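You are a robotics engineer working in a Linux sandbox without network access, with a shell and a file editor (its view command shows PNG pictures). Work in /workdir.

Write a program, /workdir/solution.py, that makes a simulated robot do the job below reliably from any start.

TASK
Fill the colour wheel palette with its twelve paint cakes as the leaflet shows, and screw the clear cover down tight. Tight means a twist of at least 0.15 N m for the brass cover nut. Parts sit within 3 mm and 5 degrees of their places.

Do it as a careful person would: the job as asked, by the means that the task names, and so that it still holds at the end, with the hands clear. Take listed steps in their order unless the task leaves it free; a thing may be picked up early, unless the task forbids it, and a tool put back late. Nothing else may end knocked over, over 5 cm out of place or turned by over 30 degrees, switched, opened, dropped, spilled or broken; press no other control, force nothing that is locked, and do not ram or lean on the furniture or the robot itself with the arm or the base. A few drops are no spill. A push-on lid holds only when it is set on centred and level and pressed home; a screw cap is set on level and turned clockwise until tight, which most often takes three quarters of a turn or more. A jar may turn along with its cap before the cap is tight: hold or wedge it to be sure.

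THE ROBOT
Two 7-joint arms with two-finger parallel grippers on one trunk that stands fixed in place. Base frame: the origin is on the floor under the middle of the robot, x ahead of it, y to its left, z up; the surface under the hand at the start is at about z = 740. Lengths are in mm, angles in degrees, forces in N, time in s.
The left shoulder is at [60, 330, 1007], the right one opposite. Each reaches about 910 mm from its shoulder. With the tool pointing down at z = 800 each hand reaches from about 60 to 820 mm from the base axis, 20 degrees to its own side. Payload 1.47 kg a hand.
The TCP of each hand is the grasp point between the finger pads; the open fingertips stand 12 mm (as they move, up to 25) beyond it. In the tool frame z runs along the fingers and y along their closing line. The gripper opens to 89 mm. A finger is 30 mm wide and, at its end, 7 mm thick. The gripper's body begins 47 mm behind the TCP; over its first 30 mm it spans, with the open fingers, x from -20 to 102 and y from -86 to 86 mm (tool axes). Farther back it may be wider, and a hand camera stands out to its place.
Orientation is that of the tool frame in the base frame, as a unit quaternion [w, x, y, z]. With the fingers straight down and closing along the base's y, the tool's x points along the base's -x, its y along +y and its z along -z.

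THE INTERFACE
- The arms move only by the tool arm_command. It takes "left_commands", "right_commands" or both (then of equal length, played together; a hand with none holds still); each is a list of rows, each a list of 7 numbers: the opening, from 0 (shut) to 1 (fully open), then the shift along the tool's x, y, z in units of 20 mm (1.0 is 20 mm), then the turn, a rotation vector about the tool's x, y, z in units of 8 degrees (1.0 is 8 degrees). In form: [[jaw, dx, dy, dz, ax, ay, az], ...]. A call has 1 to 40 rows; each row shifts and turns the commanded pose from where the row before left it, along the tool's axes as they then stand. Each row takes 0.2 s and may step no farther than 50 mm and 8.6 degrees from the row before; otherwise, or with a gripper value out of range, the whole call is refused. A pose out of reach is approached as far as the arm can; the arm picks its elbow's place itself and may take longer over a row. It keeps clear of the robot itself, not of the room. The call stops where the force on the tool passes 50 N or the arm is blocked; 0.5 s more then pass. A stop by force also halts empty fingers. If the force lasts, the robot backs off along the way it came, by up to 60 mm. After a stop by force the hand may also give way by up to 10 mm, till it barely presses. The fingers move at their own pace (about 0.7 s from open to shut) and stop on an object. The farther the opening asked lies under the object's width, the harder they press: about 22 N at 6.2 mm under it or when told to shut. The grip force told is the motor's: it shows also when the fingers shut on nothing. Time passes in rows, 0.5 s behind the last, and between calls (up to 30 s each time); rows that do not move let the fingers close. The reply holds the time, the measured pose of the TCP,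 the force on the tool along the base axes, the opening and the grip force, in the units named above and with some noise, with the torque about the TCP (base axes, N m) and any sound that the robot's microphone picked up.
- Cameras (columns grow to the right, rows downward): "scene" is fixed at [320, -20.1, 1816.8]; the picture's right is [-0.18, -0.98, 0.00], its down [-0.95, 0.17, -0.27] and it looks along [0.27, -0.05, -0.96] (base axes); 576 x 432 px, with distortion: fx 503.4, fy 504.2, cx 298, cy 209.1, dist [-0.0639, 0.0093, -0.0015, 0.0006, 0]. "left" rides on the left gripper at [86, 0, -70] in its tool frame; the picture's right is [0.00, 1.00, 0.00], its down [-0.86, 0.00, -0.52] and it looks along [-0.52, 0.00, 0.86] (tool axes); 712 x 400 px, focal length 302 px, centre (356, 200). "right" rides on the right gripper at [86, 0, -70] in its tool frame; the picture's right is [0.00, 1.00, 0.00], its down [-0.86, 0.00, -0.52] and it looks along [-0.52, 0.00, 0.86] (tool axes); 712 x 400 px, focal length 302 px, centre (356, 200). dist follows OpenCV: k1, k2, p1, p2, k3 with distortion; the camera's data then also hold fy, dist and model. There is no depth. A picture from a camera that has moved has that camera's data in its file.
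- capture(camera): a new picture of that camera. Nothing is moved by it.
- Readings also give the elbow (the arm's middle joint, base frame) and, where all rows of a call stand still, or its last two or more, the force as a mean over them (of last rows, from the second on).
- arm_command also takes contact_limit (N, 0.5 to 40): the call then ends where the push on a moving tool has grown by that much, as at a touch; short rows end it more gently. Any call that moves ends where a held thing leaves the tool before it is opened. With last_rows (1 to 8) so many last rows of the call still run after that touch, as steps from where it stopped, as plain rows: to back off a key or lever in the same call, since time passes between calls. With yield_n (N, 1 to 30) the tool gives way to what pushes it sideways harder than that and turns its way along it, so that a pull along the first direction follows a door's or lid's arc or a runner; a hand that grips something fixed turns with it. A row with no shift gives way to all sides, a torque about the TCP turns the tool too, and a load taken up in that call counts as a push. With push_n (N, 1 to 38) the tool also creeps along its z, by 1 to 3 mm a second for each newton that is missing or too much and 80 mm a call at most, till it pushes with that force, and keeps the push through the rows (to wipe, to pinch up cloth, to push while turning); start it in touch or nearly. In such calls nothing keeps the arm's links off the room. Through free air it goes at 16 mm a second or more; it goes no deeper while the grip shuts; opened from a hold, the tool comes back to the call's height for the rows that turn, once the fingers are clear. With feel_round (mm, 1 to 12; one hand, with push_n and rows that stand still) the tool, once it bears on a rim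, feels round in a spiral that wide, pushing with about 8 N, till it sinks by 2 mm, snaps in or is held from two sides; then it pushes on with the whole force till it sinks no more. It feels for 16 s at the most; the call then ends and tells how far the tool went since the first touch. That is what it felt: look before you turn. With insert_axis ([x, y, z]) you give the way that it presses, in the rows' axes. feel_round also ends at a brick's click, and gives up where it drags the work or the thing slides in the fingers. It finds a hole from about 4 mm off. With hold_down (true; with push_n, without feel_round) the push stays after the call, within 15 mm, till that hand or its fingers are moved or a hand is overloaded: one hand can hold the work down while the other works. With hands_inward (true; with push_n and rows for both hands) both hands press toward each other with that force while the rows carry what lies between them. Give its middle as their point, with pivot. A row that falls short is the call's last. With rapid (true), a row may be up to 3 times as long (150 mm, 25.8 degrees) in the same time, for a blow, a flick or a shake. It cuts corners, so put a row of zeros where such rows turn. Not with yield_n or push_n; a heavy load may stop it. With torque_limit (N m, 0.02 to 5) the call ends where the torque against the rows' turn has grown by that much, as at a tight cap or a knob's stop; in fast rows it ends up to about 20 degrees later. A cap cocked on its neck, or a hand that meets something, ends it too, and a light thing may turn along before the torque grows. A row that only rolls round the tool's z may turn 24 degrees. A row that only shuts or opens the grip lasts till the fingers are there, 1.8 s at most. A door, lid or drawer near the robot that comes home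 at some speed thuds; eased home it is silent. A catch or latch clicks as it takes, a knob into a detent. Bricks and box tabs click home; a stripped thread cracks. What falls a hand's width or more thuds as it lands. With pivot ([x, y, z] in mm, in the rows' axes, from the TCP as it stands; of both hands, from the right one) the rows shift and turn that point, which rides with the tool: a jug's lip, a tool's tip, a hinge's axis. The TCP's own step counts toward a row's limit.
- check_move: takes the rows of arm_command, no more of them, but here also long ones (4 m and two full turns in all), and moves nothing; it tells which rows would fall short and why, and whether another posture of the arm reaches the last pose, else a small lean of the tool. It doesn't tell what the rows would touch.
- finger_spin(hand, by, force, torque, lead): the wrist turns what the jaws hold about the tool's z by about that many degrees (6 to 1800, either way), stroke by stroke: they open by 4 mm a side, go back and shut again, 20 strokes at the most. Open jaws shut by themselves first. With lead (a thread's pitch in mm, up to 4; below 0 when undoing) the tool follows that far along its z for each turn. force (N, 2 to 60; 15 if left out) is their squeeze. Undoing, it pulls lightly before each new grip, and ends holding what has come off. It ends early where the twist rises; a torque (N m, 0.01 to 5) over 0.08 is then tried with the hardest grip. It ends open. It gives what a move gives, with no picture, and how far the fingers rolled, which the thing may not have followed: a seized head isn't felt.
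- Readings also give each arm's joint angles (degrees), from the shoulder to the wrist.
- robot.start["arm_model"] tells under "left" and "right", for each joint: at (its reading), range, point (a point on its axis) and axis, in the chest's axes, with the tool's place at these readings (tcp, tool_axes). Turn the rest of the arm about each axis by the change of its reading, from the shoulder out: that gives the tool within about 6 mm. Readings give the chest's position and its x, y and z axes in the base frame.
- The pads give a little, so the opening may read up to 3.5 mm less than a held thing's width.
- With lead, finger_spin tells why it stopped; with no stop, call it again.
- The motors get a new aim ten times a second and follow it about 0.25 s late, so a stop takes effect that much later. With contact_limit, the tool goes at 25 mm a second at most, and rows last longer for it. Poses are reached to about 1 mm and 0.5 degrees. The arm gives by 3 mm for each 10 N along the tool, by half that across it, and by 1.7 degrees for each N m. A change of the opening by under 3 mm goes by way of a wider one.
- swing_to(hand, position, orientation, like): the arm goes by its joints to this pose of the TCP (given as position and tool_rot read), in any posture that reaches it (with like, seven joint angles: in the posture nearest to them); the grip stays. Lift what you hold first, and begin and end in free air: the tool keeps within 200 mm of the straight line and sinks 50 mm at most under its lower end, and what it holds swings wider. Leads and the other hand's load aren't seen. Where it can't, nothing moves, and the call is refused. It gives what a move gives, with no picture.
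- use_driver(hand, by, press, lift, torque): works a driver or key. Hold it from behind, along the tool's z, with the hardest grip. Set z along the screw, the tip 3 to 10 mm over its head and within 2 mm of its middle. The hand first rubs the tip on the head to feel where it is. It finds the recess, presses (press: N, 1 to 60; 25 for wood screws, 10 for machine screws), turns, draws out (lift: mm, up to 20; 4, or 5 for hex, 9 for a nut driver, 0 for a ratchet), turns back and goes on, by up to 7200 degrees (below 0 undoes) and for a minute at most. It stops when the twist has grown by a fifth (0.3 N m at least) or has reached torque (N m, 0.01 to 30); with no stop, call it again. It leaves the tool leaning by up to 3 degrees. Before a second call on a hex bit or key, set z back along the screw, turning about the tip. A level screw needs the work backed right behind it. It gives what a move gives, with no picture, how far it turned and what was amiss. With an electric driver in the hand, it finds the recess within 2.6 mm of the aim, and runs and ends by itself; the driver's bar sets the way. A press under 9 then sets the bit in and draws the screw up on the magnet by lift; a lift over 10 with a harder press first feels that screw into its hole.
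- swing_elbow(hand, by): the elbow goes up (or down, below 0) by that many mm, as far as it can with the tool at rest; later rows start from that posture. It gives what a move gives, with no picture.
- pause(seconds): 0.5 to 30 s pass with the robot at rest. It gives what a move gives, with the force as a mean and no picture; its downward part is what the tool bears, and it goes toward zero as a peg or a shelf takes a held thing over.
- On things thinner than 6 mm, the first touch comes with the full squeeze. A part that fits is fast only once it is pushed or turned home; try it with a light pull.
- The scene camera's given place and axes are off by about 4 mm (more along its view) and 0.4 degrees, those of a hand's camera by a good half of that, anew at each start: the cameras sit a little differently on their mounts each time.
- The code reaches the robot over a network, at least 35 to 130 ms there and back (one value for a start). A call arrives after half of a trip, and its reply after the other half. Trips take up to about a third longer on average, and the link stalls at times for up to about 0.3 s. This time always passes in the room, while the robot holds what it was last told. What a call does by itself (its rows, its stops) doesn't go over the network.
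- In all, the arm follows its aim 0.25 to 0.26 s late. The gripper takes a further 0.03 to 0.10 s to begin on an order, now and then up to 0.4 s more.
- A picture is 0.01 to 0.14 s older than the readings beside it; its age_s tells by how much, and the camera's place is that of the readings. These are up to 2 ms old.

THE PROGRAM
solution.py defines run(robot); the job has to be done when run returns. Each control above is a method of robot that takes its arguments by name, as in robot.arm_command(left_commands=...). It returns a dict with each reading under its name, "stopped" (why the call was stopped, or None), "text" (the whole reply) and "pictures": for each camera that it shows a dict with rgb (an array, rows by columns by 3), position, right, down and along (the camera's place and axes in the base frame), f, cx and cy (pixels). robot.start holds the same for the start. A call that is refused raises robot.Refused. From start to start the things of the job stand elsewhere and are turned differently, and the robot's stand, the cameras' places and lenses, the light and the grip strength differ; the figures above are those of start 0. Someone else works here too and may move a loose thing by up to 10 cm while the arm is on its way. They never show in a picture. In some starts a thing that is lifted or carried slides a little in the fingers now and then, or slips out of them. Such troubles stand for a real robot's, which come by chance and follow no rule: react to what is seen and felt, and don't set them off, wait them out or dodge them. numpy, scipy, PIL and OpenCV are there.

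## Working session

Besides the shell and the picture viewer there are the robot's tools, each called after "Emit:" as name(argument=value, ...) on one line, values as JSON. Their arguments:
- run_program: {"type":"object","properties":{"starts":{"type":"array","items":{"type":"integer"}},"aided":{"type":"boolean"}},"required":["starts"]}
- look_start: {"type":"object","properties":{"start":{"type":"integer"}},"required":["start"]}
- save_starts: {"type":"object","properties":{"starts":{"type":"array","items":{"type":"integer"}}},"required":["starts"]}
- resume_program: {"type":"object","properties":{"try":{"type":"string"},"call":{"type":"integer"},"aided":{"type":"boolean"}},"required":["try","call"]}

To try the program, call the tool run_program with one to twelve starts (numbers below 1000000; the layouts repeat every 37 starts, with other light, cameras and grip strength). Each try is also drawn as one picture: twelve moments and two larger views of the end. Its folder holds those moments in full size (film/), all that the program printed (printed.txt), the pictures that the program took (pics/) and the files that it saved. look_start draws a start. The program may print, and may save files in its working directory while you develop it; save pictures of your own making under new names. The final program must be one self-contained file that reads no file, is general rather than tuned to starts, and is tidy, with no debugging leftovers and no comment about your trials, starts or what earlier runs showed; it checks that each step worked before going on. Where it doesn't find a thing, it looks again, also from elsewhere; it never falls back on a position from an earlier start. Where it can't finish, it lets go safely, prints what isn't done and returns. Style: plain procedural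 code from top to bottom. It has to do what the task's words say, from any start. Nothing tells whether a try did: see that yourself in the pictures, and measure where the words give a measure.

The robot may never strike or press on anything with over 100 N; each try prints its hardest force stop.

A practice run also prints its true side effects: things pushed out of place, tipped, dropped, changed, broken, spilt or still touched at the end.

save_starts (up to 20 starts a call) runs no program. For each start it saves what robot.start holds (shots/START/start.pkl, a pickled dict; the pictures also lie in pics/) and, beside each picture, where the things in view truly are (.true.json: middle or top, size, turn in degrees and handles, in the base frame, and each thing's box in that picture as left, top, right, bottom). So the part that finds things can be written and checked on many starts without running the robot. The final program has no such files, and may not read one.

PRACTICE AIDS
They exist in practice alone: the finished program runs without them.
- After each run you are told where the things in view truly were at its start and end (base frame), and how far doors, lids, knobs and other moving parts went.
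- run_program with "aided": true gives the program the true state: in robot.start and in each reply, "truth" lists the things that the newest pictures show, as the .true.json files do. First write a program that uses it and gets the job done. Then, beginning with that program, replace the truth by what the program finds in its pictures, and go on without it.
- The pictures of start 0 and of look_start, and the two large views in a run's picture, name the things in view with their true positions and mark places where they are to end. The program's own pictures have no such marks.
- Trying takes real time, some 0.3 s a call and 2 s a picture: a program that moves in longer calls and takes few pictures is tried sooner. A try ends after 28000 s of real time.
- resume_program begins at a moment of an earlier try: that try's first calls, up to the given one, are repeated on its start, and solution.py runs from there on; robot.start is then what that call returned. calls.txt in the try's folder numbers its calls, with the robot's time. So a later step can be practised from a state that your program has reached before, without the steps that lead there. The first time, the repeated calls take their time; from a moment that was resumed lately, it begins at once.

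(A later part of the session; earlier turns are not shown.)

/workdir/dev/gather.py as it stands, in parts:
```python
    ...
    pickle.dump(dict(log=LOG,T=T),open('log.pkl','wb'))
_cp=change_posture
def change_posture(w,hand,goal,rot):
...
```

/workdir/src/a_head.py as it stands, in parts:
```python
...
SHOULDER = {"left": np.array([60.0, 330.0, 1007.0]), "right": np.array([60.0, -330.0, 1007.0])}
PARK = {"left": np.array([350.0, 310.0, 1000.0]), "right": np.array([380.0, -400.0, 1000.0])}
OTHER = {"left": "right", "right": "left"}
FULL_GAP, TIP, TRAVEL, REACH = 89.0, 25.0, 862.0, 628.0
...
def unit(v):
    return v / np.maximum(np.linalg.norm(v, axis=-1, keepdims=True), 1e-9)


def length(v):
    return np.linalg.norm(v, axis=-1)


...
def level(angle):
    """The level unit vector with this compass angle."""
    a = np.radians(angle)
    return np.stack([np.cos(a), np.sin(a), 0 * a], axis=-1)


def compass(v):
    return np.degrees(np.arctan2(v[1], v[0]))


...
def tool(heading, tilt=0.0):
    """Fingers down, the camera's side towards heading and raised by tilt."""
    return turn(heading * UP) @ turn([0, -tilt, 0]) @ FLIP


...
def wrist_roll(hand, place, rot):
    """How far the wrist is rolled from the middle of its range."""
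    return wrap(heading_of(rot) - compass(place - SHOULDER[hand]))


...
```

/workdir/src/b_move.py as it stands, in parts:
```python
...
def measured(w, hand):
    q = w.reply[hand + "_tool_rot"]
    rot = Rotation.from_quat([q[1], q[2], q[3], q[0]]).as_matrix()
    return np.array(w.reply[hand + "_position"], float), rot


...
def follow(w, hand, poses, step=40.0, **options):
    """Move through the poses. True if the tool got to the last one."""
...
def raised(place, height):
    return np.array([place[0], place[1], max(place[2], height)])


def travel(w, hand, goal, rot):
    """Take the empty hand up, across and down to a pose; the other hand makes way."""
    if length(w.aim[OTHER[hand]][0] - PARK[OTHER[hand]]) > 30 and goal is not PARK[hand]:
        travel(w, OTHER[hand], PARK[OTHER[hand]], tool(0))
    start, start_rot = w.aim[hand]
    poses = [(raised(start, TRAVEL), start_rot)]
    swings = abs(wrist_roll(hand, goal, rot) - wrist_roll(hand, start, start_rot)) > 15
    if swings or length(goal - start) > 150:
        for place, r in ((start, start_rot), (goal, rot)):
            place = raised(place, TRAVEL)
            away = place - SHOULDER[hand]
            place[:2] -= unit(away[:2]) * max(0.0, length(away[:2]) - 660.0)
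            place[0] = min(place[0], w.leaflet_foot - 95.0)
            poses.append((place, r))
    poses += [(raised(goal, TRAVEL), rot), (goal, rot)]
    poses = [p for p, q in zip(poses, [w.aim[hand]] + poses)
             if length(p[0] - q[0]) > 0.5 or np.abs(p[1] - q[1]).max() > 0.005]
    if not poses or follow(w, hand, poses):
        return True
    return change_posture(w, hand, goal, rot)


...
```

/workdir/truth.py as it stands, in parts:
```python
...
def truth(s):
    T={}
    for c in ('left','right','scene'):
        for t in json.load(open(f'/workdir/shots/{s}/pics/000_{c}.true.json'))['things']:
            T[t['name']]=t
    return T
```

```bash
cd /workdir; python -c "
import pickle,numpy as np
d=pickle.load(open('shots/0/start.pkl','rb'))
import pprint
pprint.pprint(d['arm_model'])
print(d.keys())
"; cat truth.py dev/mont.py; cat shots/1/pics/000_scene.true.json | head -60
```

```text
{'left': {'at': [10.0, -2.68, 0.8, 114.37, 0.04, 68.31, -169.19],
          'axis': [[0.0, 0.0, -1.0],
                   [0.1737, 0.9848, 0.0],
                   [0.0461, -0.0081, -0.9989],
                   [0.1874, 0.9823, 0.0007],
                   [-0.9128, 0.1739, 0.3695],
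                   [0.1871, 0.9823, 0.0],
                   [-0.0001, 0.0, 1.0]],
          'point': [[60.0, 330.0, 0.0],
                    [60.0, 330.0, 0.0],
                    [46.5, 332.4, 292.7],
                    [98.0, 322.6, 295.1],
                    [438.8, 257.6, 240.6],
                    [438.8, 257.6, 240.6],
                    [513.4, 243.4, 143.6]],
          'range': [[-175.0, 175.0],
                    [-116.0, 118.0],
                    [-175.0, 175.0],
                    [-3.0, 181.0],
                    [-175.0, 175.0],
                    [-95.0, 178.0],
                    [-175.0, 175.0]],
          'slides': [False, False, False, False, False, False, False],
          'tcp': [513.5, 243.4, -6.2],
          'tool_axes': [[-1.0, -0.0004, -0.0001],
                        [-0.0004, 1.0, 0.0],
                        [0.0001, 0.0, -1.0]]},
 'right': {'at': [83.49, -18.23, -52.23, 123.38, -15.4, 68.75, -141.62],
           'axis': [[0.0, 0.0, 1.0],
                    [-0.9936, 0.1133, 0.0],
                    [-0.0355, -0.3109, 0.9498],
                    [-0.5235, 0.8153, 0.2473],
                    [0.7304, 0.5789, -0.3624],
                    [-0.6212, 0.7837, -0.0001],
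                    [0.0001, -0.0001, -1.0]],
           'point': [[60.0, -330.0, 0.0],
                     [60.0, -330.0, 0.0],
                     [49.6, -421.1, 278.3],
                     [94.3, -395.4, 288.4],
                     [378.5, -196.5, 233.9],
                     [378.5, -196.5, 233.9],
                     [438.0, -149.3, 136.9]],
           'range': [[-175.0, 175.0],
                     [-116.0, 118.0],
                     [-175.0, 175.0],
                     [-3.0, 181.0],
                     [-175.0, 175.0],
                     [-95.0, 178.0],
                     [-175.0, 175.0]],
           'slides': [False, False, False, False, False, False, False],
           'tcp': [438.0, -149.3, -12.9],
           'tool_axes': [[-1.0, -0.0004, -0.0001],
                         [-0.0004, 1.0, -0.0001],
                         [0.0001, -0.0001, -1.0]]}}
dict_keys(['stopped', 'text', 'clock', 'left_position', 'left_tool_rot', 'left_ft_force', 'left_torque', 'left_finger_gap', 'left_finger_force', 'left_joint angles', 'left_elbow', 'right_position', 'right_tool_rot', 'right_ft_force', 'right_torque', 'right_finger_gap', 'right_finger_force', 'right_joint angles', 'right_elbow', 'chest position', 'chest axes', 'pictures', 'arm_model'])
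import json,glob
def truth(s):
    T={}
    for c in ('left','right','scene'):
        for t in json.load(open(f'/workdir/shots/{s}/pics/000_{c}.true.json'))['things']:
            T[t['name']]=t
    return T
import sys
from PIL import Image
# mont.py out cols scale files...
out,cols,sc=sys.argv[1],int(sys.argv[2]),float(sys.argv[3])
ims=[Image.open(f).convert('RGB') for f in sys.argv[4:]]
w=int(max(m.width for m in ims)*sc);h=int(max(m.height for m in ims)*sc)
W=Image.new('RGB',(w*cols,h*((len(ims)+cols-1)//cols)))
from PIL import ImageDraw
for i,m in enumerate(ims):
    m=m.resize((int(m.width*sc),int(m.height*sc)),Image.LANCZOS)
    ImageDraw.Draw(m).text((4,4),sys.argv[4+i].split('/')[-1],fill=(255,0,255))
    W.paste(m,(i%cols*w,i//cols*h))
W.save(out)
{"time_s": 0.0, "things": [{"name": "colour wheel palette", "centre": [386.0, -86.0, 776.0], "size": [198.0, 198.0, 62.0], "yaw": -179.0, "tilt": 3, "foot_top_z": [740.0, 813.0], "box": [287, 227, 365, 306]}, {"name": "yellow paint cake", "centre": [760.0, 203.0, 759.0], "size": [26.0, 26.0, 20.0], "yaw": -164.0, "tilt": 0, "foot_top_z": [749.0, 769.0], "box": [233, 116, 242, 128]}, {"name": "orange paint cake", "centre": [795.0, 140.0, 753.0], "size": [26.0, 26.0, 20.0], "yaw": 91.0, "tilt": 90, "foot_top_z": [738.0, 768.0], "box": [257, 109, 267, 120]}, {"name": "red paint cake", "centre": [662.0, 29.0, 759.0], "size": [26.0, 26.0, 20.0], "yaw": -12.0, "tilt": 0, "foot_top_z": [749.0, 769.0], "box": [290, 156, 300, 167]}, {"name": "pink paint cake", "centre": [739.0, -17.0, 759.0], "size": [26.0, 26.0, 20.0], "yaw": 177.0, "tilt": 0, "foot_top_z": [749.0, 769.0], "box": [309, 132, 319, 143]}, {"name": "purple paint cake", "centre": [598.0, 161.0, 759.0], "size": [26.0, 26.0, 20.0], "yaw": 131.0, "tilt": 0, "foot_top_z":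 [749.0, 769.0], "box": [238, 171, 248, 183]}, {"name": "blue paint cake", "centre": [600.0, 7.0, 759.0], "size": [26.0, 26.0, 20.0], "yaw": 22.0, "tilt": 0, "foot_top_z": [749.0, 769.0], "box": [295, 178, 305, 189]}, {"name": "teal paint cake", "centre": [598.0, 223.0, 759.0], "size": [26.0, 26.0, 20.0], "yaw": -170.0, "tilt": 0, "foot_top_z": [749.0, 769.0], "box": [215, 169, 225, 180]}, {"name": "green paint cake", "centre": [655.0, 106.0, 759.0], "size": [26.0, 26.0, 20.0], "yaw": 178.0, "tilt": 0, "foot_top_z": [749.0, 769.0], "box": [261, 155, 271, 166]}, {"name": "brown paint cake", "centre": [717.0, 273.0, 750.0], "size": [26.0, 26.0, 20.0], "yaw": -34.0, "tilt": 0, "foot_top_z": [740.0, 760.0], "box": [206, 130, 216, 141]}, {"name": "black paint cake", "centre": [358.0, 250.0, 750.0], "size": [26.0, 26.0, 20.0], "yaw": 77.0, "tilt": 0, "foot_top_z": [740.0, 760.0], "box": [189, 256, 200, 268]}, {"name": "grey paint cake", "centre": [427.0, 53.0, 753.0], "size": [26.0, 26.0, 20.0], "yaw": 93.0, "tilt": 90, "foot_top_z": [735.0, 770.0], "box": [269, 240, 280, 249]}, {"name": "white paint cake", "centre": [505.0, 142.0, 759.0], "size": [26.0, 26.0, 20.0], "yaw": 19.0, "tilt": 0, "foot_top_z": [749.0, 769.0], "box": [239, 206, 250, 217]}, {"name": "clear palette cover", "centre": [638.0, -383.0, 758.0], "size": [192.0, 192.0, 19.0], "yaw": 76.0, "tilt": 0, "foot_top_z": [749.0, 768.0], "box": [412, 154, 480, 206]}, {"name": "brass cover nut", "centre": [714.0, -95.0, 756.0], "size": [28.0, 28.0, 14.0], "yaw": 125.0, "tilt": 0, "foot_top_z": [749.0, 763.0], "box": [337, 143, 347, 154]}, {"name": "paint project board", "centre": [610.0, -115.0, 744.0], "size": [680.0, 320.0, 9.0], "yaw": -90.0, "tilt": 0, "foot_top_z": [740.0, 749.0], "box": [213, 121, 471, 260]}]}
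```

```bash
cd /workdir; python - <<'E'
import re
s=open('src/b_move.py').read()
i=s.index('def travel(')
s=s[:i]+'''def travel(w, hand, goal, rot, step=40.0, again=True):
    """Take the hand up, across and down to a pose; the other hand makes way. True if it got there."""
    if length(w.aim[OTHER[hand]][0] - PARK[OTHER[hand]]) > 30 and goal is not PARK[hand]:
        travel(w, OTHER[hand], PARK[OTHER[hand]], tool(0))
    joints = w.reply[hand + "_joint angles"]
    if abs(joints[2]) > 65 or abs(joints[4]) > 110 or not again:
        unwind(w, hand, goal, rot, step)
    start, start_rot = w.aim[hand]
    poses = [(raised(start, TRAVEL), start_rot)]
    swings = abs(wrist_roll(hand, goal, rot) - wrist_roll(hand, start, start_rot)) > 15
    if swings or length(goal - start) > 150:
        for place, r in ((start, start_rot), (goal, rot)):
            place = raised(place, TRAVEL)
            away = place - SHOULDER[hand]
            place[:2] -= unit(away[:2]) * max(0.0, length(away[:2]) - 660.0)
            place[0] = min(place[0], w.leaflet_foot - 95.0)
            poses.append((place, r))
    poses += [(raised(goal, TRAVEL), rot), (goal, rot)]
    poses = [p for p, q in zip(poses, [w.aim[hand]] + poses)
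             if length(p[0] - q[0]) > 0.5 or np.abs(p[1] - q[1]).max() > 0.005]
    if not poses or follow(w, hand, poses, step):
        return True
    return again and travel(w, hand, goal, rot, step, again=False)


def unwind(w, hand, goal, goal_rot, step):
    """Bring the arm back to its plain posture, elbow up, in free air and facing the goal."""
    place, rot = w.aim[hand]
    clear = raised(place, 940.0)
    clear[0] = min(clear[0], 560.0)
    follow(w, hand, [(raised(place, TRAVEL), rot), (clear, rot)], step)
    side = 1 if hand == "left" else -1
    bearing = compass(clear - SHOULDER[hand])
    roll = float(np.clip(wrist_roll(hand, goal, goal_rot), -150, 150))
    clear[:2] = SHOULDER[hand][:2] + 500.0 * level(bearing)[:2]
    x, y, z, s = Rotation.from_matrix(tool(bearing + roll)).as_quat().tolist()
    try:
        w.reply = w.robot.swing_to(hand=hand, position=clear.tolist(), orientation=[s, x, y, z],
                                   like=[-side * float(bearing), 10, 0, 110, 0, 60, side * roll])
    except w.robot.Refused:
        return
    w.aim[hand] = measured(w, hand)

'''
open('src/b_move.py','w').write(s)
g=open('dev/gather.py').read()
i=g.index('_cp=change_posture')
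g=g[:i]+'''_cp=unwind
def unwind(w,hand,goal,rot,step):
    print('posture',hand,w.tag,goal.round(),measured(w,hand)[0].round(),round(wrist_roll(hand,goal,rot)),np.round(w.reply[hand+'_joint angles']),(w.reply['stopped'] or '')[:60])
    _cp(w,hand,goal,rot,step)
    print('   ->',np.round(w.reply[hand+'_joint angles']))
'''
open('dev/gather.py','w').write(g)
E
cat src/a_head.py src/b_move.py src/c_view.py src/f_plan.py dev/gather.py > solution.py
python - <<'E'
import pickle,numpy as np,cv2
d=pickle.load(open('/workdir/runs/010_start1/log.pkl','rb'))
ims=[e['pic']['rgb'] for e in d['log'][:8]]
cv2.imwrite('/tmp/a.png',np.vstack([np.hstack(ims[i:i+2]) for i in range(0,8,2)])[...,::-1])
import sys; sys.path.insert(0,'/workdir')
from truth import truth
print([(s,truth(s)['colour wheel palette']['centre'][:2]) for s in range(37) if 'colour wheel palette' in truth(s)])
E
```

```text
[(0, [522.0, -143.0]), (1, [386.0, -86.0]), (2, [600.0, -144.0]), (3, [570.0, -165.0]), (4, [656.0, -53.0]), (5, [625.0, -160.0]), (6, [611.0, -148.0]), (7, [570.0, -165.0]), (8, [518.0, -142.0]), (9, [460.0, -213.0]), (10, [605.0, -42.0]), (11, [570.0, -115.0]), (12, [671.0, -138.0]), (13, [639.0, -160.0]), (14, [569.0, -155.0]), (15, [541.0, -141.0]), (16, [570.0, -165.0]), (17, [570.0, -165.0]), (18, [619.0, -146.0]), (19, [549.0, -161.0]), (20, [686.0, -184.0]), (21, [570.0, -115.0]), (22, [570.0, -65.0]), (23, [620.0, -115.0]), (24, [570.0, -165.0]), (25, [570.0, -165.0]), (26, [620.0, -165.0]), (27, [570.0, -165.0]), (28, [570.0, -165.0]), (29, [396.0, -89.0]), (30, [570.0, -165.0]), (31, [497.0, -32.0]), (32, [570.0, -165.0]), (33, [570.0, 35.0]), (34, [620.0, -65.0]), (35, [570.0, -186.0]), (36, [570.0, -165.0])]
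```

View /tmp/a.png

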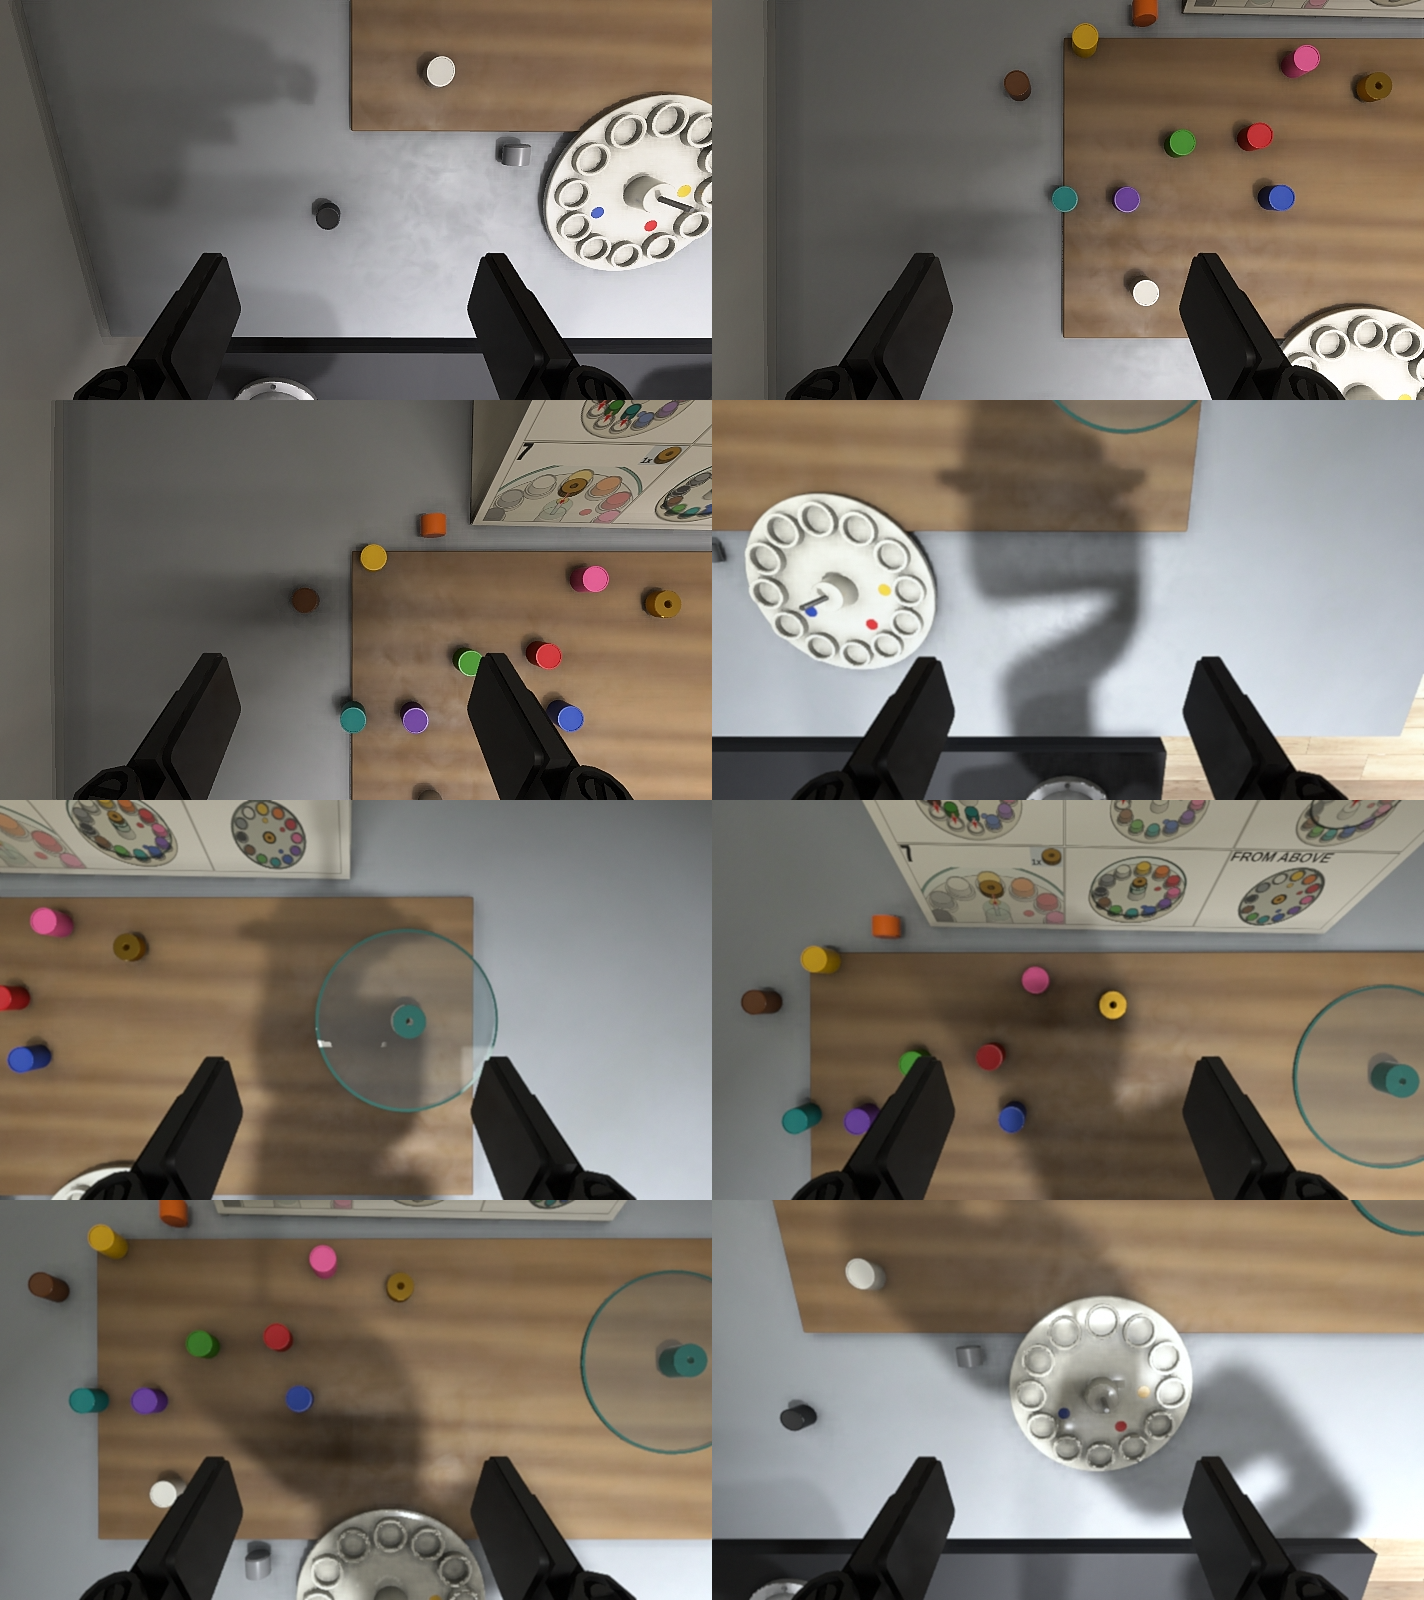

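Emit:
run_program(starts=[1,8,9,11,14,18,29,30,4,33], aided=true)

```text
start 1: the program ran to its end; ended at 119 s after 76 calls; force stops 0; side effects: none; picture: runs/011_start1/film.png
truly, at the start (base frame, mm): colour wheel palette middle [386.0, -86.0, 776.0], turned -179.0 degrees; yellow paint cake middle [760.0, 203.0, 759.0], turned -164.0 degrees; orange paint cake middle [795.0, 140.0, 753.0], turned 91.0 degrees; red paint cake middle [662.0, 29.0, 759.0], turned -12.0 degrees; pink paint cake middle [739.0, -17.0, 759.0], turned 177.0 degrees; purple paint cake middle [598.0, 161.0, 759.0], turned 131.0 degrees; blue paint cake middle [600.0, 7.0, 759.0], turned 22.0 degrees; teal paint cake middle [598.0, 223.0, 759.0], turned -170.0 degrees; green paint cake middle [655.0, 106.0, 759.0], turned 178.0 degrees; brown paint cake middle [717.0, 273.0, 750.0], turned -34.0 degrees; black paint cake middle [358.0, 250.0, 750.0], turned 77.0 degrees; grey paint cake middle [427.0, 53.0, 753.0], turned 93.0 degrees; white paint cake middle [505.0, 142.0, 759.0], turned 19.0 degrees; clear palette cover middle [638.0, -383.0, 758.0], turned 76.0 degrees; brass cover nut middle [714.0, -95.0, 756.0], turned 125.0 degrees; paint project board middle [610.0, -115.0, 744.0], turned -90.0 degrees
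truly, at the end (base frame, mm): colour wheel palette middle [386.0, -86.0, 776.0], turned -179.0 degrees; yellow paint cake middle [760.0, 203.0, 759.0], turned -164.0 degrees; orange paint cake middle [795.0, 140.0, 753.0], turned 91.0 degrees; red paint cake middle [662.0, 29.0, 759.0], turned -12.0 degrees; pink paint cake middle [739.0, -17.0, 759.0], turned 177.0 degrees; purple paint cake middle [598.0, 161.0, 759.0], turned 131.0 degrees; blue paint cake middle [600.0, 7.0, 759.0], turned 22.0 degrees; teal paint cake middle [598.0, 223.0, 759.0], turned -170.0 degrees; green paint cake middle [655.0, 106.0, 759.0], turned 178.0 degrees; brown paint cake middle [717.0, 273.0, 750.0], turned -34.0 degrees; black paint cake middle [358.0, 250.0, 750.0], turned 77.0 degrees; grey paint cake middle [427.0, 53.0, 753.0], turned 93.0 degrees; white paint cake middle [505.0, 142.0, 759.0], turned 19.0 degrees; clear palette cover middle [638.0, -383.0, 758.0], turned 76.0 degrees; brass cover nut middle [714.0, -95.0, 756.0], turned 125.0 degrees; paint project board middle [610.0, -115.0, 744.0], turned -90.0 degrees
posture right calib [351. -81. 865.] [ 382. -110.  867.] 131 [ 91. -32. -70. 155. -20.  25. -43.] 
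   -> [  33.    7.    2.  113.   -0.   60. -131.]
posture right black [358. 250. 811.] [381. 195. 863.] -53 [54. 34.  5. 87. -3. 59. 56.] 
   -> [ 56.   7.   3. 113.  -0.  60.  53.]
short black right [358. 250. 775.] -53
posture left calib [298. -51. 870.] [344. -30. 887.] -144 [  56.   -2.   -4.  137.  175.    0. -175.] 
   -> [  51.    7.    1.  113.   -0.   60. -144.]

start 8: the program ran to its end; ended at 116 s after 69 calls; force stops 0; side effects: none; picture: runs/011_start8/film.png
truly, at the start (base frame, mm): colour wheel palette middle [518.0, -142.0, 780.0], turned 83.0 degrees; yellow paint cake middle [672.0, -21.0, 759.0], turned -5.0 degrees; orange paint cake middle [731.0, 35.0, 759.0], turned 78.0 degrees; red paint cake middle [598.0, 143.0, 759.0], turned 139.0 degrees; pink paint cake middle [601.0, 221.0, 750.0], turned 81.0 degrees; purple paint cake middle [334.0, 77.0, 750.0], turned -4.0 degrees; blue paint cake middle [619.0, 89.0, 759.0], turned -148.0 degrees; teal paint cake middle [425.0, 5.0, 753.0], turned -85.0 degrees; green paint cake middle [720.0, -192.0, 759.0], turned 148.0 degrees; brown paint cake middle [518.0, 242.0, 750.0], turned -90.0 degrees; black paint cake middle [488.0, 138.0, 759.0], turned 40.0 degrees; grey paint cake middle [323.0, -69.0, 750.0], turned -179.0 degrees; white paint cake middle [712.0, -63.0, 759.0], turned 95.0 degrees; clear palette cover middle [643.0, -463.0, 758.0], turned 0.0 degrees; brass cover nut middle [574.0, -334.0, 756.0], turned 27.0 degrees; paint project board middle [610.0, -165.0, 744.0], turned -90.0 degrees
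truly, at the end (base frame, mm): colour wheel palette middle [518.0, -142.0, 780.0], turned 83.0 degrees; yellow paint cake middle [627.0, 54.0, 759.0], turned 2.0 degrees; orange paint cake middle [731.0, 35.0, 759.0], turned 78.0 degrees; red paint cake middle [598.0, 143.0, 759.0], turned 139.0 degrees; pink paint cake middle [601.0, 221.0, 750.0], turned 81.0 degrees; purple paint cake middle [334.0, 77.0, 750.0], turned -4.0 degrees; blue paint cake middle [619.0, 89.0, 759.0], turned -148.0 degrees; teal paint cake middle [425.0, 5.0, 753.0], turned -85.0 degrees; green paint cake middle [720.0, -192.0, 759.0], turned 148.0 degrees; brown paint cake middle [518.0, 242.0, 750.0], turned -90.0 degrees; black paint cake middle [488.0, 138.0, 759.0], turned 40.0 degrees; grey paint cake middle [323.0, -69.0, 750.0], turned -179.0 degrees; white paint cake middle [712.0, -63.0, 759.0], turned 95.0 degrees; clear palette cover middle [643.0, -463.0, 758.0], turned 0.0 degrees; brass cover nut middle [574.0, -334.0, 756.0], turned 27.0 degrees; paint project board middle [610.0, -165.0, 744.0], turned -90.0 degrees

start 9: the program ran to its end; ended at 100 s after 68 calls; force stops 0; side effects: none; picture: runs/011_start9/film.png
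truly, at the start (base frame, mm): colour wheel palette middle [460.0, -213.0, 780.0], turned 6.0 degrees; yellow paint cake middle [724.0, -99.0, 759.0], turned 88.0 degrees; orange paint cake middle [522.0, 219.0, 750.0], turned -110.0 degrees; red paint cake middle [461.0, -25.0, 759.0], turned 66.0 degrees; pink paint cake middle [458.0, 26.0, 759.0], turned -71.0 degrees; purple paint cake middle [405.0, 109.0, 750.0], turned -173.0 degrees; blue paint cake middle [732.0, 56.0, 759.0], turned 18.0 degrees; teal paint cake middle [814.0, 176.0, 750.0], turned -35.0 degrees; green paint cake middle [482.0, 107.0, 759.0], turned -11.0 degrees; brown paint cake middle [436.0, 168.0, 754.0], turned -45.0 degrees; black paint cake middle [540.0, 136.0, 759.0], turned -103.0 degrees; grey paint cake middle [515.0, -33.0, 759.0], turned -161.0 degrees; white paint cake middle [514.0, 60.0, 759.0], turned -123.0 degrees; clear palette cover middle [647.0, -464.0, 758.0], turned -91.0 degrees; brass cover nut middle [482.0, -376.0, 756.0], turned 147.0 degrees; paint project board middle [610.0, -165.0, 744.0], turned -90.0 degrees
truly, at the end (base frame, mm): colour wheel palette middle [460.0, -213.0, 780.0], turned 6.0 degrees; yellow paint cake middle [724.0, -99.0, 759.0], turned 88.0 degrees; orange paint cake middle [522.0, 219.0, 750.0], turned -110.0 degrees; red paint cake middle [461.0, -25.0, 759.0], turned 66.0 degrees; pink paint cake middle [458.0, 26.0, 759.0], turned -71.0 degrees; blue paint cake middle [732.0, 56.0, 759.0], turned 18.0 degrees; teal paint cake middle [814.0, 176.0, 750.0], turned -35.0 degrees; green paint cake middle [482.0, 107.0, 759.0], turned -11.0 degrees; brown paint cake middle [436.0, 168.0, 754.0], turned -45.0 degrees;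 black paint cake middle [540.0, 136.0, 759.0], turned -103.0 degrees; grey paint cake middle [515.0, -33.0, 759.0], turned -161.0 degrees; white paint cake middle [514.0, 60.0, 759.0], turned -123.0 degrees; clear palette cover middle [647.0, -464.0, 758.0], turned -91.0 degrees; brass cover nut middle [482.0, -376.0, 756.0], turned 147.0 degrees; paint project board middle [610.0, -165.0, 744.0], turned -90.0 degrees
posture right calib [ 429. -196.  869.] [ 447. -235.  872.] 131 [ 79. -43. -78. 152. -41.  32. -28.] 
   -> [  12.    7.    2.  113.   -0.   60. -131.]

start 11: the program ran to its end; ended at 118 s after 81 calls; force stops 1, the hardest at 50 N; side effects: none; picture: runs/011_start11/film.png
truly, at the start (base frame, mm): colour wheel palette middle [570.0, -115.0, 780.0], turned -90.0 degrees; yellow paint cake middle [318.0, 198.0, 750.0], turned 109.0 degrees; orange paint cake middle [605.0, 78.0, 759.0], turned 2.0 degrees; red paint cake middle [593.0, 235.0, 755.0], turned 160.0 degrees; pink paint cake middle [440.0, 72.0, 755.0], turned -116.0 degrees; purple paint cake middle [656.0, 20.0, 759.0], turned -92.0 degrees; blue paint cake middle [692.0, 209.0, 759.0], turned -104.0 degrees; teal paint cake middle [439.0, -101.0, 754.0], turned -169.0 degrees; green paint cake middle [736.0, -179.0, 759.0], turned -65.0 degrees; brown paint cake middle [531.0, 236.0, 754.0], turned -85.0 degrees; black paint cake middle [739.0, 215.0, 759.0], turned -98.0 degrees; grey paint cake middle [383.0, -97.0, 750.0], turned 164.0 degrees; white paint cake middle [701.0, -68.0, 759.0], turned 100.0 degrees; clear palette cover middle [648.0, -418.0, 758.0], turned 105.0 degrees; brass cover nut middle [498.0, -289.0, 756.0], turned 90.0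 degrees; paint project board middle [610.0, -115.0, 744.0], turned -90.0 degrees
truly, at the end (base frame, mm): colour wheel palette middle [570.0, -115.0, 780.0], turned -90.0 degrees; yellow paint cake middle [318.0, 198.0, 750.0], turned 109.0 degrees; orange paint cake middle [605.0, 78.0, 759.0], turned 2.0 degrees; red paint cake middle [593.0, 235.0, 755.0], turned 160.0 degrees; purple paint cake middle [656.0, 20.0, 759.0], turned -92.0 degrees; blue paint cake middle [692.0, 209.0, 759.0], turned -104.0 degrees; teal paint cake middle [439.0, -101.0, 754.0], turned -169.0 degrees; green paint cake middle [736.0, -179.0, 759.0], turned -65.0 degrees; brown paint cake middle [531.0, 236.0, 754.0], turned -85.0 degrees; black paint cake middle [739.0, 215.0, 759.0], turned -98.0 degrees; grey paint cake middle [383.0, -97.0, 750.0], turned 164.0 degrees; white paint cake middle [701.0, -68.0, 759.0], turned 100.0 degrees; clear palette cover middle [648.0, -418.0, 758.0], turned 105.0 degrees; brass cover nut middle [498.0, -289.0, 756.0], turned 90.0 degrees; paint project board middle [610.0, -115.0, 744.0], turned -90.0 degrees; colour wheel leaflet middle [889.0, -105.0, 873.0], turned -91.0 degrees
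posture right yellow [318. 198. 811.] [326. 187. 867.] -54 [ 33.  31.  35.  98. -21.  58.  68.] 
   -> [ 33.  26.  37.  93. -17.  66.  65.]
short yellow right [318. 198. 775.] -54
posture right pink [432.  72. 810.] [351. 185. 905.] -47 [ 33.  28.  34.  96. -21.  59.  67.] stopped in row 3 (left hand): the force on the tool passed i
   -> [ 59.   7.   1. 113.  -0.  60.  47.]

start 14: the program ran to its end; ended at 100 s after 66 calls; force stops 0; side effects: none; picture: runs/011_start14/film.png
truly, at the start (base frame, mm): colour wheel palette middle [569.0, -155.0, 780.0], turned -90.0 degrees; yellow paint cake middle [623.0, 204.0, 753.0], turned 1.0 degrees; orange paint cake middle [522.0, 255.0, 750.0], turned 10.0 degrees; red paint cake middle [739.0, 162.0, 759.0], turned -178.0 degrees; pink paint cake middle [409.0, 29.0, 750.0], turned 169.0 degrees; purple paint cake middle [743.0, 84.0, 759.0], turned -18.0 degrees; blue paint cake middle [609.0, 11.0, 759.0], turned 74.0 degrees; teal paint cake middle [407.0, -184.0, 750.0], turned 88.0 degrees; green paint cake middle [514.0, 145.0, 759.0], turned -178.0 degrees; brown paint cake middle [365.0, -22.0, 750.0], turned -33.0 degrees; black paint cake middle [363.0, -105.0, 750.0], turned 60.0 degrees; grey paint cake middle [468.0, 36.0, 759.0], turned 35.0 degrees; white paint cake middle [441.0, 140.0, 754.0], turned 9.0 degrees; clear palette cover middle [662.0, -441.0, 758.0], turned 178.0 degrees; brass cover nut middle [440.0, -321.0, 751.0], turned -134.0 degrees; paint project board middle [609.0, -155.0, 744.0], turned -90.0 degrees
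truly, at the end (base frame, mm): colour wheel palette middle [569.0, -155.0, 780.0], turned -90.0 degrees; yellow paint cake middle [623.0, 204.0, 753.0], turned 1.0 degrees; red paint cake middle [739.0, 162.0, 759.0], turned -178.0 degrees; pink paint cake middle [409.0, 29.0, 750.0], turned 169.0 degrees; purple paint cake middle [743.0, 84.0, 759.0], turned -18.0 degrees; blue paint cake middle [609.0, 11.0, 759.0], turned 74.0 degrees; teal paint cake middle [407.0, -184.0, 750.0], turned 88.0 degrees; green paint cake middle [514.0, 145.0, 759.0], turned -178.0 degrees; brown paint cake middle [365.0, -22.0, 750.0], turned -33.0 degrees; black paint cake middle [363.0, -105.0, 750.0], turned 60.0 degrees; grey paint cake middle [468.0, 36.0, 759.0], turned 35.0 degrees; white paint cake middle [441.0, 140.0, 754.0], turned 9.0 degrees; clear palette cover middle [662.0, -441.0, 758.0], turned 178.0 degrees; brass cover nut middle [440.0, -321.0, 751.0], turned -134.0 degrees; paint project board middle [609.0, -155.0, 744.0], turned -90.0 degrees; colour wheel leaflet middle [888.0, -101.0, 873.0], turned -90.0 degrees

start 18: the program ran to its end; ended at 119 s after 70 calls; force stops 0; side effects: none; picture: runs/011_start18/film.png
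truly, at the start (base frame, mm): colour wheel palette middle [619.0, -146.0, 780.0], turned -179.0 degrees; yellow paint cake middle [707.0, -8.0, 759.0], turned 91.0 degrees; orange paint cake middle [345.0, -6.0, 750.0], turned -68.0 degrees; red paint cake middle [397.0, -35.0, 750.0], turned 144.0 degrees; pink paint cake middle [498.0, 30.0, 759.0], turned -2.0 degrees; purple paint cake middle [433.0, -168.0, 753.0], turned 92.0 degrees; blue paint cake middle [441.0, 213.0, 750.0], turned 81.0 degrees; teal paint cake middle [481.0, -216.0, 759.0], turned -64.0 degrees; green paint cake middle [645.0, 89.0, 759.0], turned 77.0 degrees; brown paint cake middle [663.0, -13.0, 759.0], turned 38.0 degrees; black paint cake middle [331.0, 101.0, 750.0], turned 45.0 degrees; grey paint cake middle [753.0, 202.0, 753.0], turned 1.0 degrees; white paint cake middle [613.0, 14.0, 759.0], turned 24.0 degrees; clear palette cover middle [517.0, -400.0, 758.0], turned -108.0 degrees; brass cover nut middle [348.0, -194.0, 747.0], turned -163.0 degrees; paint project board middle [610.0, -165.0, 744.0], turned -90.0 degrees
truly, at the end (base frame, mm): colour wheel palette middle [619.0, -146.0, 780.0], turned -179.0 degrees; yellow paint cake middle [707.0, -8.0, 759.0], turned 91.0 degrees; orange paint cake middle [345.0, -6.0, 750.0], turned -68.0 degrees; red paint cake middle [397.0, -35.0, 750.0], turned 144.0 degrees; pink paint cake middle [498.0, 30.0, 759.0], turned -2.0 degrees; purple paint cake middle [433.0, -168.0, 753.0], turned 92.0 degrees; blue paint cake middle [441.0, 213.0, 750.0], turned 81.0 degrees; teal paint cake middle [481.0, -216.0, 759.0], turned -64.0 degrees; green paint cake middle [645.0, 89.0, 759.0], turned 77.0 degrees; brown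 paint cake middle [663.0, -13.0, 759.0], turned 38.0 degrees; black paint cake middle [331.0, 101.0, 750.0], turned 45.0 degrees; grey paint cake middle [753.0, 202.0, 753.0], turned 1.0 degrees; white paint cake middle [613.0, 14.0, 759.0], turned 24.0 degrees; clear palette cover middle [517.0, -400.0, 758.0], turned -108.0 degrees; brass cover nut middle [348.0, -194.0, 747.0], turned -163.0 degrees; paint project board middle [610.0, -165.0, 744.0], turned -90.0 degrees

start 29: the program ran to its end; ended at 115 s after 76 calls; force stops 0; side effects: none; picture: runs/011_start29/film.png
truly, at the start (base frame, mm): colour wheel palette middle [396.0, -89.0, 777.0], turned -104.0 degrees; yellow paint cake middle [567.0, 70.0, 759.0], turned -62.0 degrees; orange paint cake middle [645.0, 81.0, 759.0], turned 75.0 degrees; red paint cake middle [604.0, 186.0, 754.0], turned 83.0 degrees; pink paint cake middle [715.0, 82.0, 759.0], turned -95.0 degrees; purple paint cake middle [527.0, 120.0, 759.0], turned -15.0 degrees; blue paint cake middle [582.0, -128.0, 759.0], turned -44.0 degrees; teal paint cake middle [362.0, 121.0, 750.0], turned -131.0 degrees; green paint cake middle [760.0, 86.0, 759.0], turned 34.0 degrees; brown paint cake middle [748.0, -12.0, 759.0], turned 32.0 degrees; black paint cake middle [493.0, 265.0, 750.0], turned -8.0 degrees; grey paint cake middle [742.0, 154.0, 759.0], turned 98.0 degrees; white paint cake middle [732.0, -225.0, 759.0], turned -108.0 degrees; clear palette cover middle [610.0, -476.0, 758.0], turned 11.0 degrees; brass cover nut middle [361.0, -250.0, 747.0], turned -102.0 degrees; paint project board middle [610.0, -165.0, 744.0], turned -90.0 degrees
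truly, at the end (base frame, mm): colour wheel palette middle [396.0, -89.0, 777.0], turned -104.0 degrees; yellow paint cake middle [567.0, 70.0, 759.0], turned -62.0 degrees; orange paint cake middle [645.0, 81.0, 759.0], turned 75.0 degrees; red paint cake middle [668.0, 210.0, 750.0], turned -157.0 degrees; pink paint cake middle [715.0, 82.0, 759.0], turned -95.0 degrees; purple paint cake middle [527.0, 120.0, 759.0], turned -15.0 degrees; blue paint cake middle [582.0, -128.0, 759.0], turned -44.0 degrees; teal paint cake middle [362.0, 121.0, 750.0], turned -131.0 degrees; green paint cake middle [760.0, 86.0, 759.0], turned 34.0 degrees; brown paint cake middle [748.0, -12.0, 759.0], turned 32.0 degrees; black paint cake middle [493.0, 265.0, 750.0], turned -8.0 degrees; grey paint cake middle [742.0, 154.0, 759.0], turned 98.0 degrees; white paint cake middle [732.0, -225.0, 759.0], turned -108.0 degrees; clear palette cover middle [610.0, -476.0, 758.0], turned 11.0 degrees; brass cover nut middle [361.0, -250.0, 747.0], turned -102.0 degrees; paint project board middle [610.0, -165.0, 744.0], turned -90.0 degrees
posture right calib [361. -83. 866.] [ 391. -113.  867.] 131 [ 96. -39. -77. 153. -35.  28. -32.] 
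   -> [  33.    7.    0.  113.   -0.   60. -131.]
posture left black [493. 265. 811.] [493. 265. 832.] 9 [-53.  13.  62. 134. -18.  41.  22.] stopped in row 16 (left hand): the arm was blocked (forearm 
   -> [  8.   7.   0. 112.   0.  60.   8.]
posture left calib [308. -55. 871.] [354. -33. 886.] -144 [  32.   -1.   20.  136.  176.   -0. -176.] 
   -> [  52.    7.   -1.  113.    0.   60. -144.]

start 30: the program ran to its end; ended at 124 s after 72 calls; force stops 0; side effects: none; picture: runs/011_start30/film.png
truly, at the start (base frame, mm): colour wheel palette middle [570.0, -165.0, 780.0], turned -90.0 degrees; yellow paint cake middle [573.0, 80.0, 759.0], turned 11.0 degrees; orange paint cake middle [402.0, 95.0, 750.0], turned 47.0 degrees; red paint cake middle [437.0, -199.0, 750.0], turned -26.0 degrees; pink paint cake middle [427.0, -28.0, 753.0], turned 94.0 degrees; purple paint cake middle [539.0, 7.0, 759.0], turned 81.0 degrees; blue paint cake middle [659.0, 219.0, 750.0], turned -48.0 degrees; teal paint cake middle [344.0, 12.0, 750.0], turned 14.0 degrees; green paint cake middle [499.0, 201.0, 753.0], turned -178.0 degrees; brown paint cake middle [390.0, -81.0, 750.0], turned 125.0 degrees; black paint cake middle [725.0, 125.0, 759.0], turned 106.0 degrees; grey paint cake middle [704.0, -119.0, 759.0], turned -161.0 degrees; white paint cake middle [635.0, 8.0, 759.0], turned -137.0 degrees; clear palette cover middle [636.0, -442.0, 758.0], turned 72.0 degrees; brass cover nut middle [442.0, -298.0, 751.0], turned 54.0 degrees; paint project board middle [610.0, -165.0, 744.0], turned -90.0 degrees
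truly, at the end (base frame, mm): colour wheel palette middle [570.0, -165.0, 780.0], turned -90.0 degrees; yellow paint cake middle [573.0, 80.0, 759.0], turned 11.0 degrees; orange paint cake middle [402.0, 95.0, 750.0], turned 47.0 degrees; red paint cake middle [437.0, -199.0, 750.0], turned -26.0 degrees; pink paint cake middle [427.0, -28.0, 753.0], turned 94.0 degrees; purple paint cake middle [539.0, 7.0, 759.0], turned 81.0 degrees; blue paint cake middle [659.0, 219.0, 750.0], turned -48.0 degrees; teal paint cake middle [344.0, 12.0, 750.0], turned 14.0 degrees; brown paint cake middle [390.0, -81.0, 750.0], turned 125.0 degrees; black paint cake middle [725.0, 125.0, 759.0], turned 106.0 degrees; grey paint cake middle [704.0, -119.0, 759.0], turned -161.0 degrees; white paint cake middle [635.0, 8.0, 759.0], turned -137.0 degrees; clear palette cover middle [636.0, -442.0, 758.0], turned 72.0 degrees; brass cover nut middle [442.0, -298.0, 751.0], turned 54.0 degrees; paint project board middle [610.0, -165.0, 744.0], turned -90.0 degrees; colour wheel leaflet middle [892.0, -161.0, 873.0], turned -91.0 degrees

start 4: the program ran to its end; ended at 105 s after 66 calls; force stops 0; side effects: none; picture: runs/011_start4/film.png
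truly, at the start (base frame, mm): colour wheel palette middle [656.0, -53.0, 780.0], turned 89.0 degrees; yellow paint cake middle [389.0, 96.0, 750.0], turned 44.0 degrees; orange paint cake middle [617.0, 160.0, 759.0], turned -164.0 degrees; red paint cake middle [714.0, 322.0, 750.0], turned 39.0 degrees; pink paint cake middle [615.0, 333.0, 750.0], turned 58.0 degrees; purple paint cake middle [489.0, -1.0, 750.0], turned -69.0 degrees; blue paint cake middle [611.0, 225.0, 759.0], turned -14.0 degrees; teal paint cake middle [573.0, 300.0, 753.0], turned -180.0 degrees; green paint cake middle [685.0, 253.0, 759.0], turned 53.0 degrees; brown paint cake middle [827.0, 241.0, 759.0], turned -121.0 degrees; black paint cake middle [808.0, -30.0, 759.0], turned 4.0 degrees; grey paint cake middle [857.0, 58.0, 759.0], turned 135.0 degrees; white paint cake middle [710.0, 120.0, 759.0], turned -35.0 degrees; clear palette cover middle [709.0, -396.0, 758.0], turned 149.0 degrees; brass cover nut middle [643.0, -234.0, 756.0], turned 175.0 degrees
truly, at the end (base frame, mm): colour wheel palette middle [656.0, -53.0, 780.0], turned 89.0 degrees; yellow paint cake middle [389.0, 96.0, 750.0], turned 44.0 degrees; orange paint cake middle [617.0, 160.0, 759.0], turned -164.0 degrees; red paint cake middle [714.0, 322.0, 750.0], turned 39.0 degrees; pink paint cake middle [615.0, 333.0, 750.0], turned 58.0 degrees; blue paint cake middle [611.0, 225.0, 759.0], turned -14.0 degrees; teal paint cake middle [573.0, 300.0, 753.0], turned -180.0 degrees; green paint cake middle [685.0, 253.0, 759.0], turned 53.0 degrees; brown paint cake middle [827.0, 241.0, 759.0], turned -121.0 degrees; black paint cake middle [808.0, -30.0, 759.0], turned 4.0 degrees; grey paint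 cake middle [857.0, 58.0, 759.0], turned 135.0 degrees; white paint cake middle [710.0, 120.0, 759.0], turned -35.0 degrees; clear palette cover middle [709.0, -396.0, 758.0], turned 149.0 degrees; brass cover nut middle [643.0, -234.0, 756.0], turned 175.0 degrees; paint project board middle [710.0, -65.0, 744.0], turned -90.0 degrees; colour wheel leaflet middle [985.0, -65.0, 873.0], turned -90.0 degrees
no grasp grey [857.  58. 759.]

start 33: the program ran to its end; ended at 102 s after 68 calls; force stops 0; side effects: none; picture: runs/011_start33/film.png
truly, at the start (base frame, mm): colour wheel palette middle [570.0, 35.0, 780.0], turned -90.0 degrees; yellow paint cake middle [420.0, -79.0, 750.0], turned -149.0 degrees; orange paint cake middle [560.0, 445.0, 750.0], turned -36.0 degrees; red paint cake middle [639.0, -106.0, 759.0], turned 129.0 degrees; pink paint cake middle [705.0, 158.0, 759.0], turned -88.0 degrees; purple paint cake middle [335.0, 283.0, 750.0], turned -16.0 degrees; blue paint cake middle [758.0, 121.0, 759.0], turned -46.0 degrees; teal paint cake middle [372.0, 78.0, 750.0], turned 179.0 degrees; green paint cake middle [347.0, 354.0, 750.0], turned -82.0 degrees; brown paint cake middle [453.0, 193.0, 759.0], turned 168.0 degrees; black paint cake middle [736.0, 288.0, 759.0], turned -30.0 degrees; grey paint cake middle [626.0, 432.0, 750.0], turned 3.0 degrees; white paint cake middle [719.0, 57.0, 759.0], turned -43.0 degrees; clear palette cover middle [582.0, -260.0, 758.0], turned 102.0 degrees; brass cover nut middle [509.0, 202.0, 756.0], turned 169.0 degrees; paint project board middle [610.0, 35.0, 744.0], turned -90.0 degrees
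truly, at the end (base frame, mm): colour wheel palette middle [570.0, 35.0, 780.0], turned -90.0 degrees; yellow paint cake middle [420.0, -79.0, 750.0], turned -149.0 degrees; orange paint cake middle [560.0, 445.0, 750.0], turned -36.0 degrees; red paint cake middle [639.0, -106.0, 759.0], turned 129.0 degrees; pink paint cake middle [705.0, 158.0, 759.0], turned -88.0 degrees; blue paint cake middle [758.0, 121.0, 759.0], turned -46.0 degrees; green paint cake middle [347.0, 354.0, 750.0], turned -82.0 degrees; brown paint cake middle [453.0, 193.0, 759.0], turned 168.0 degrees; black paint cake middle [736.0, 288.0, 759.0], turned -30.0 degrees; grey paint cake middle [626.0, 432.0, 750.0], turned 3.0 degrees; white paint cake middle [719.0, 57.0, 759.0], turned -43.0 degrees; clear palette cover middle [582.0, -260.0, 758.0], turned 102.0 degrees; brass cover nut middle [509.0, 202.0, 756.0], turned 169.0 degrees; paint project board middle [610.0, 35.0, 744.0], turned -90.0 degrees; colour wheel leaflet middle [891.0, 19.0, 873.0], turned -90.0 degrees
posture left calib [476.  35. 874.] [508.  71. 889.] -145 [ -14.    9.   38.  128. -147.   -0.  139.] 
   -> [  26.    7.    4.  113.   -1.   60. -144.]
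```

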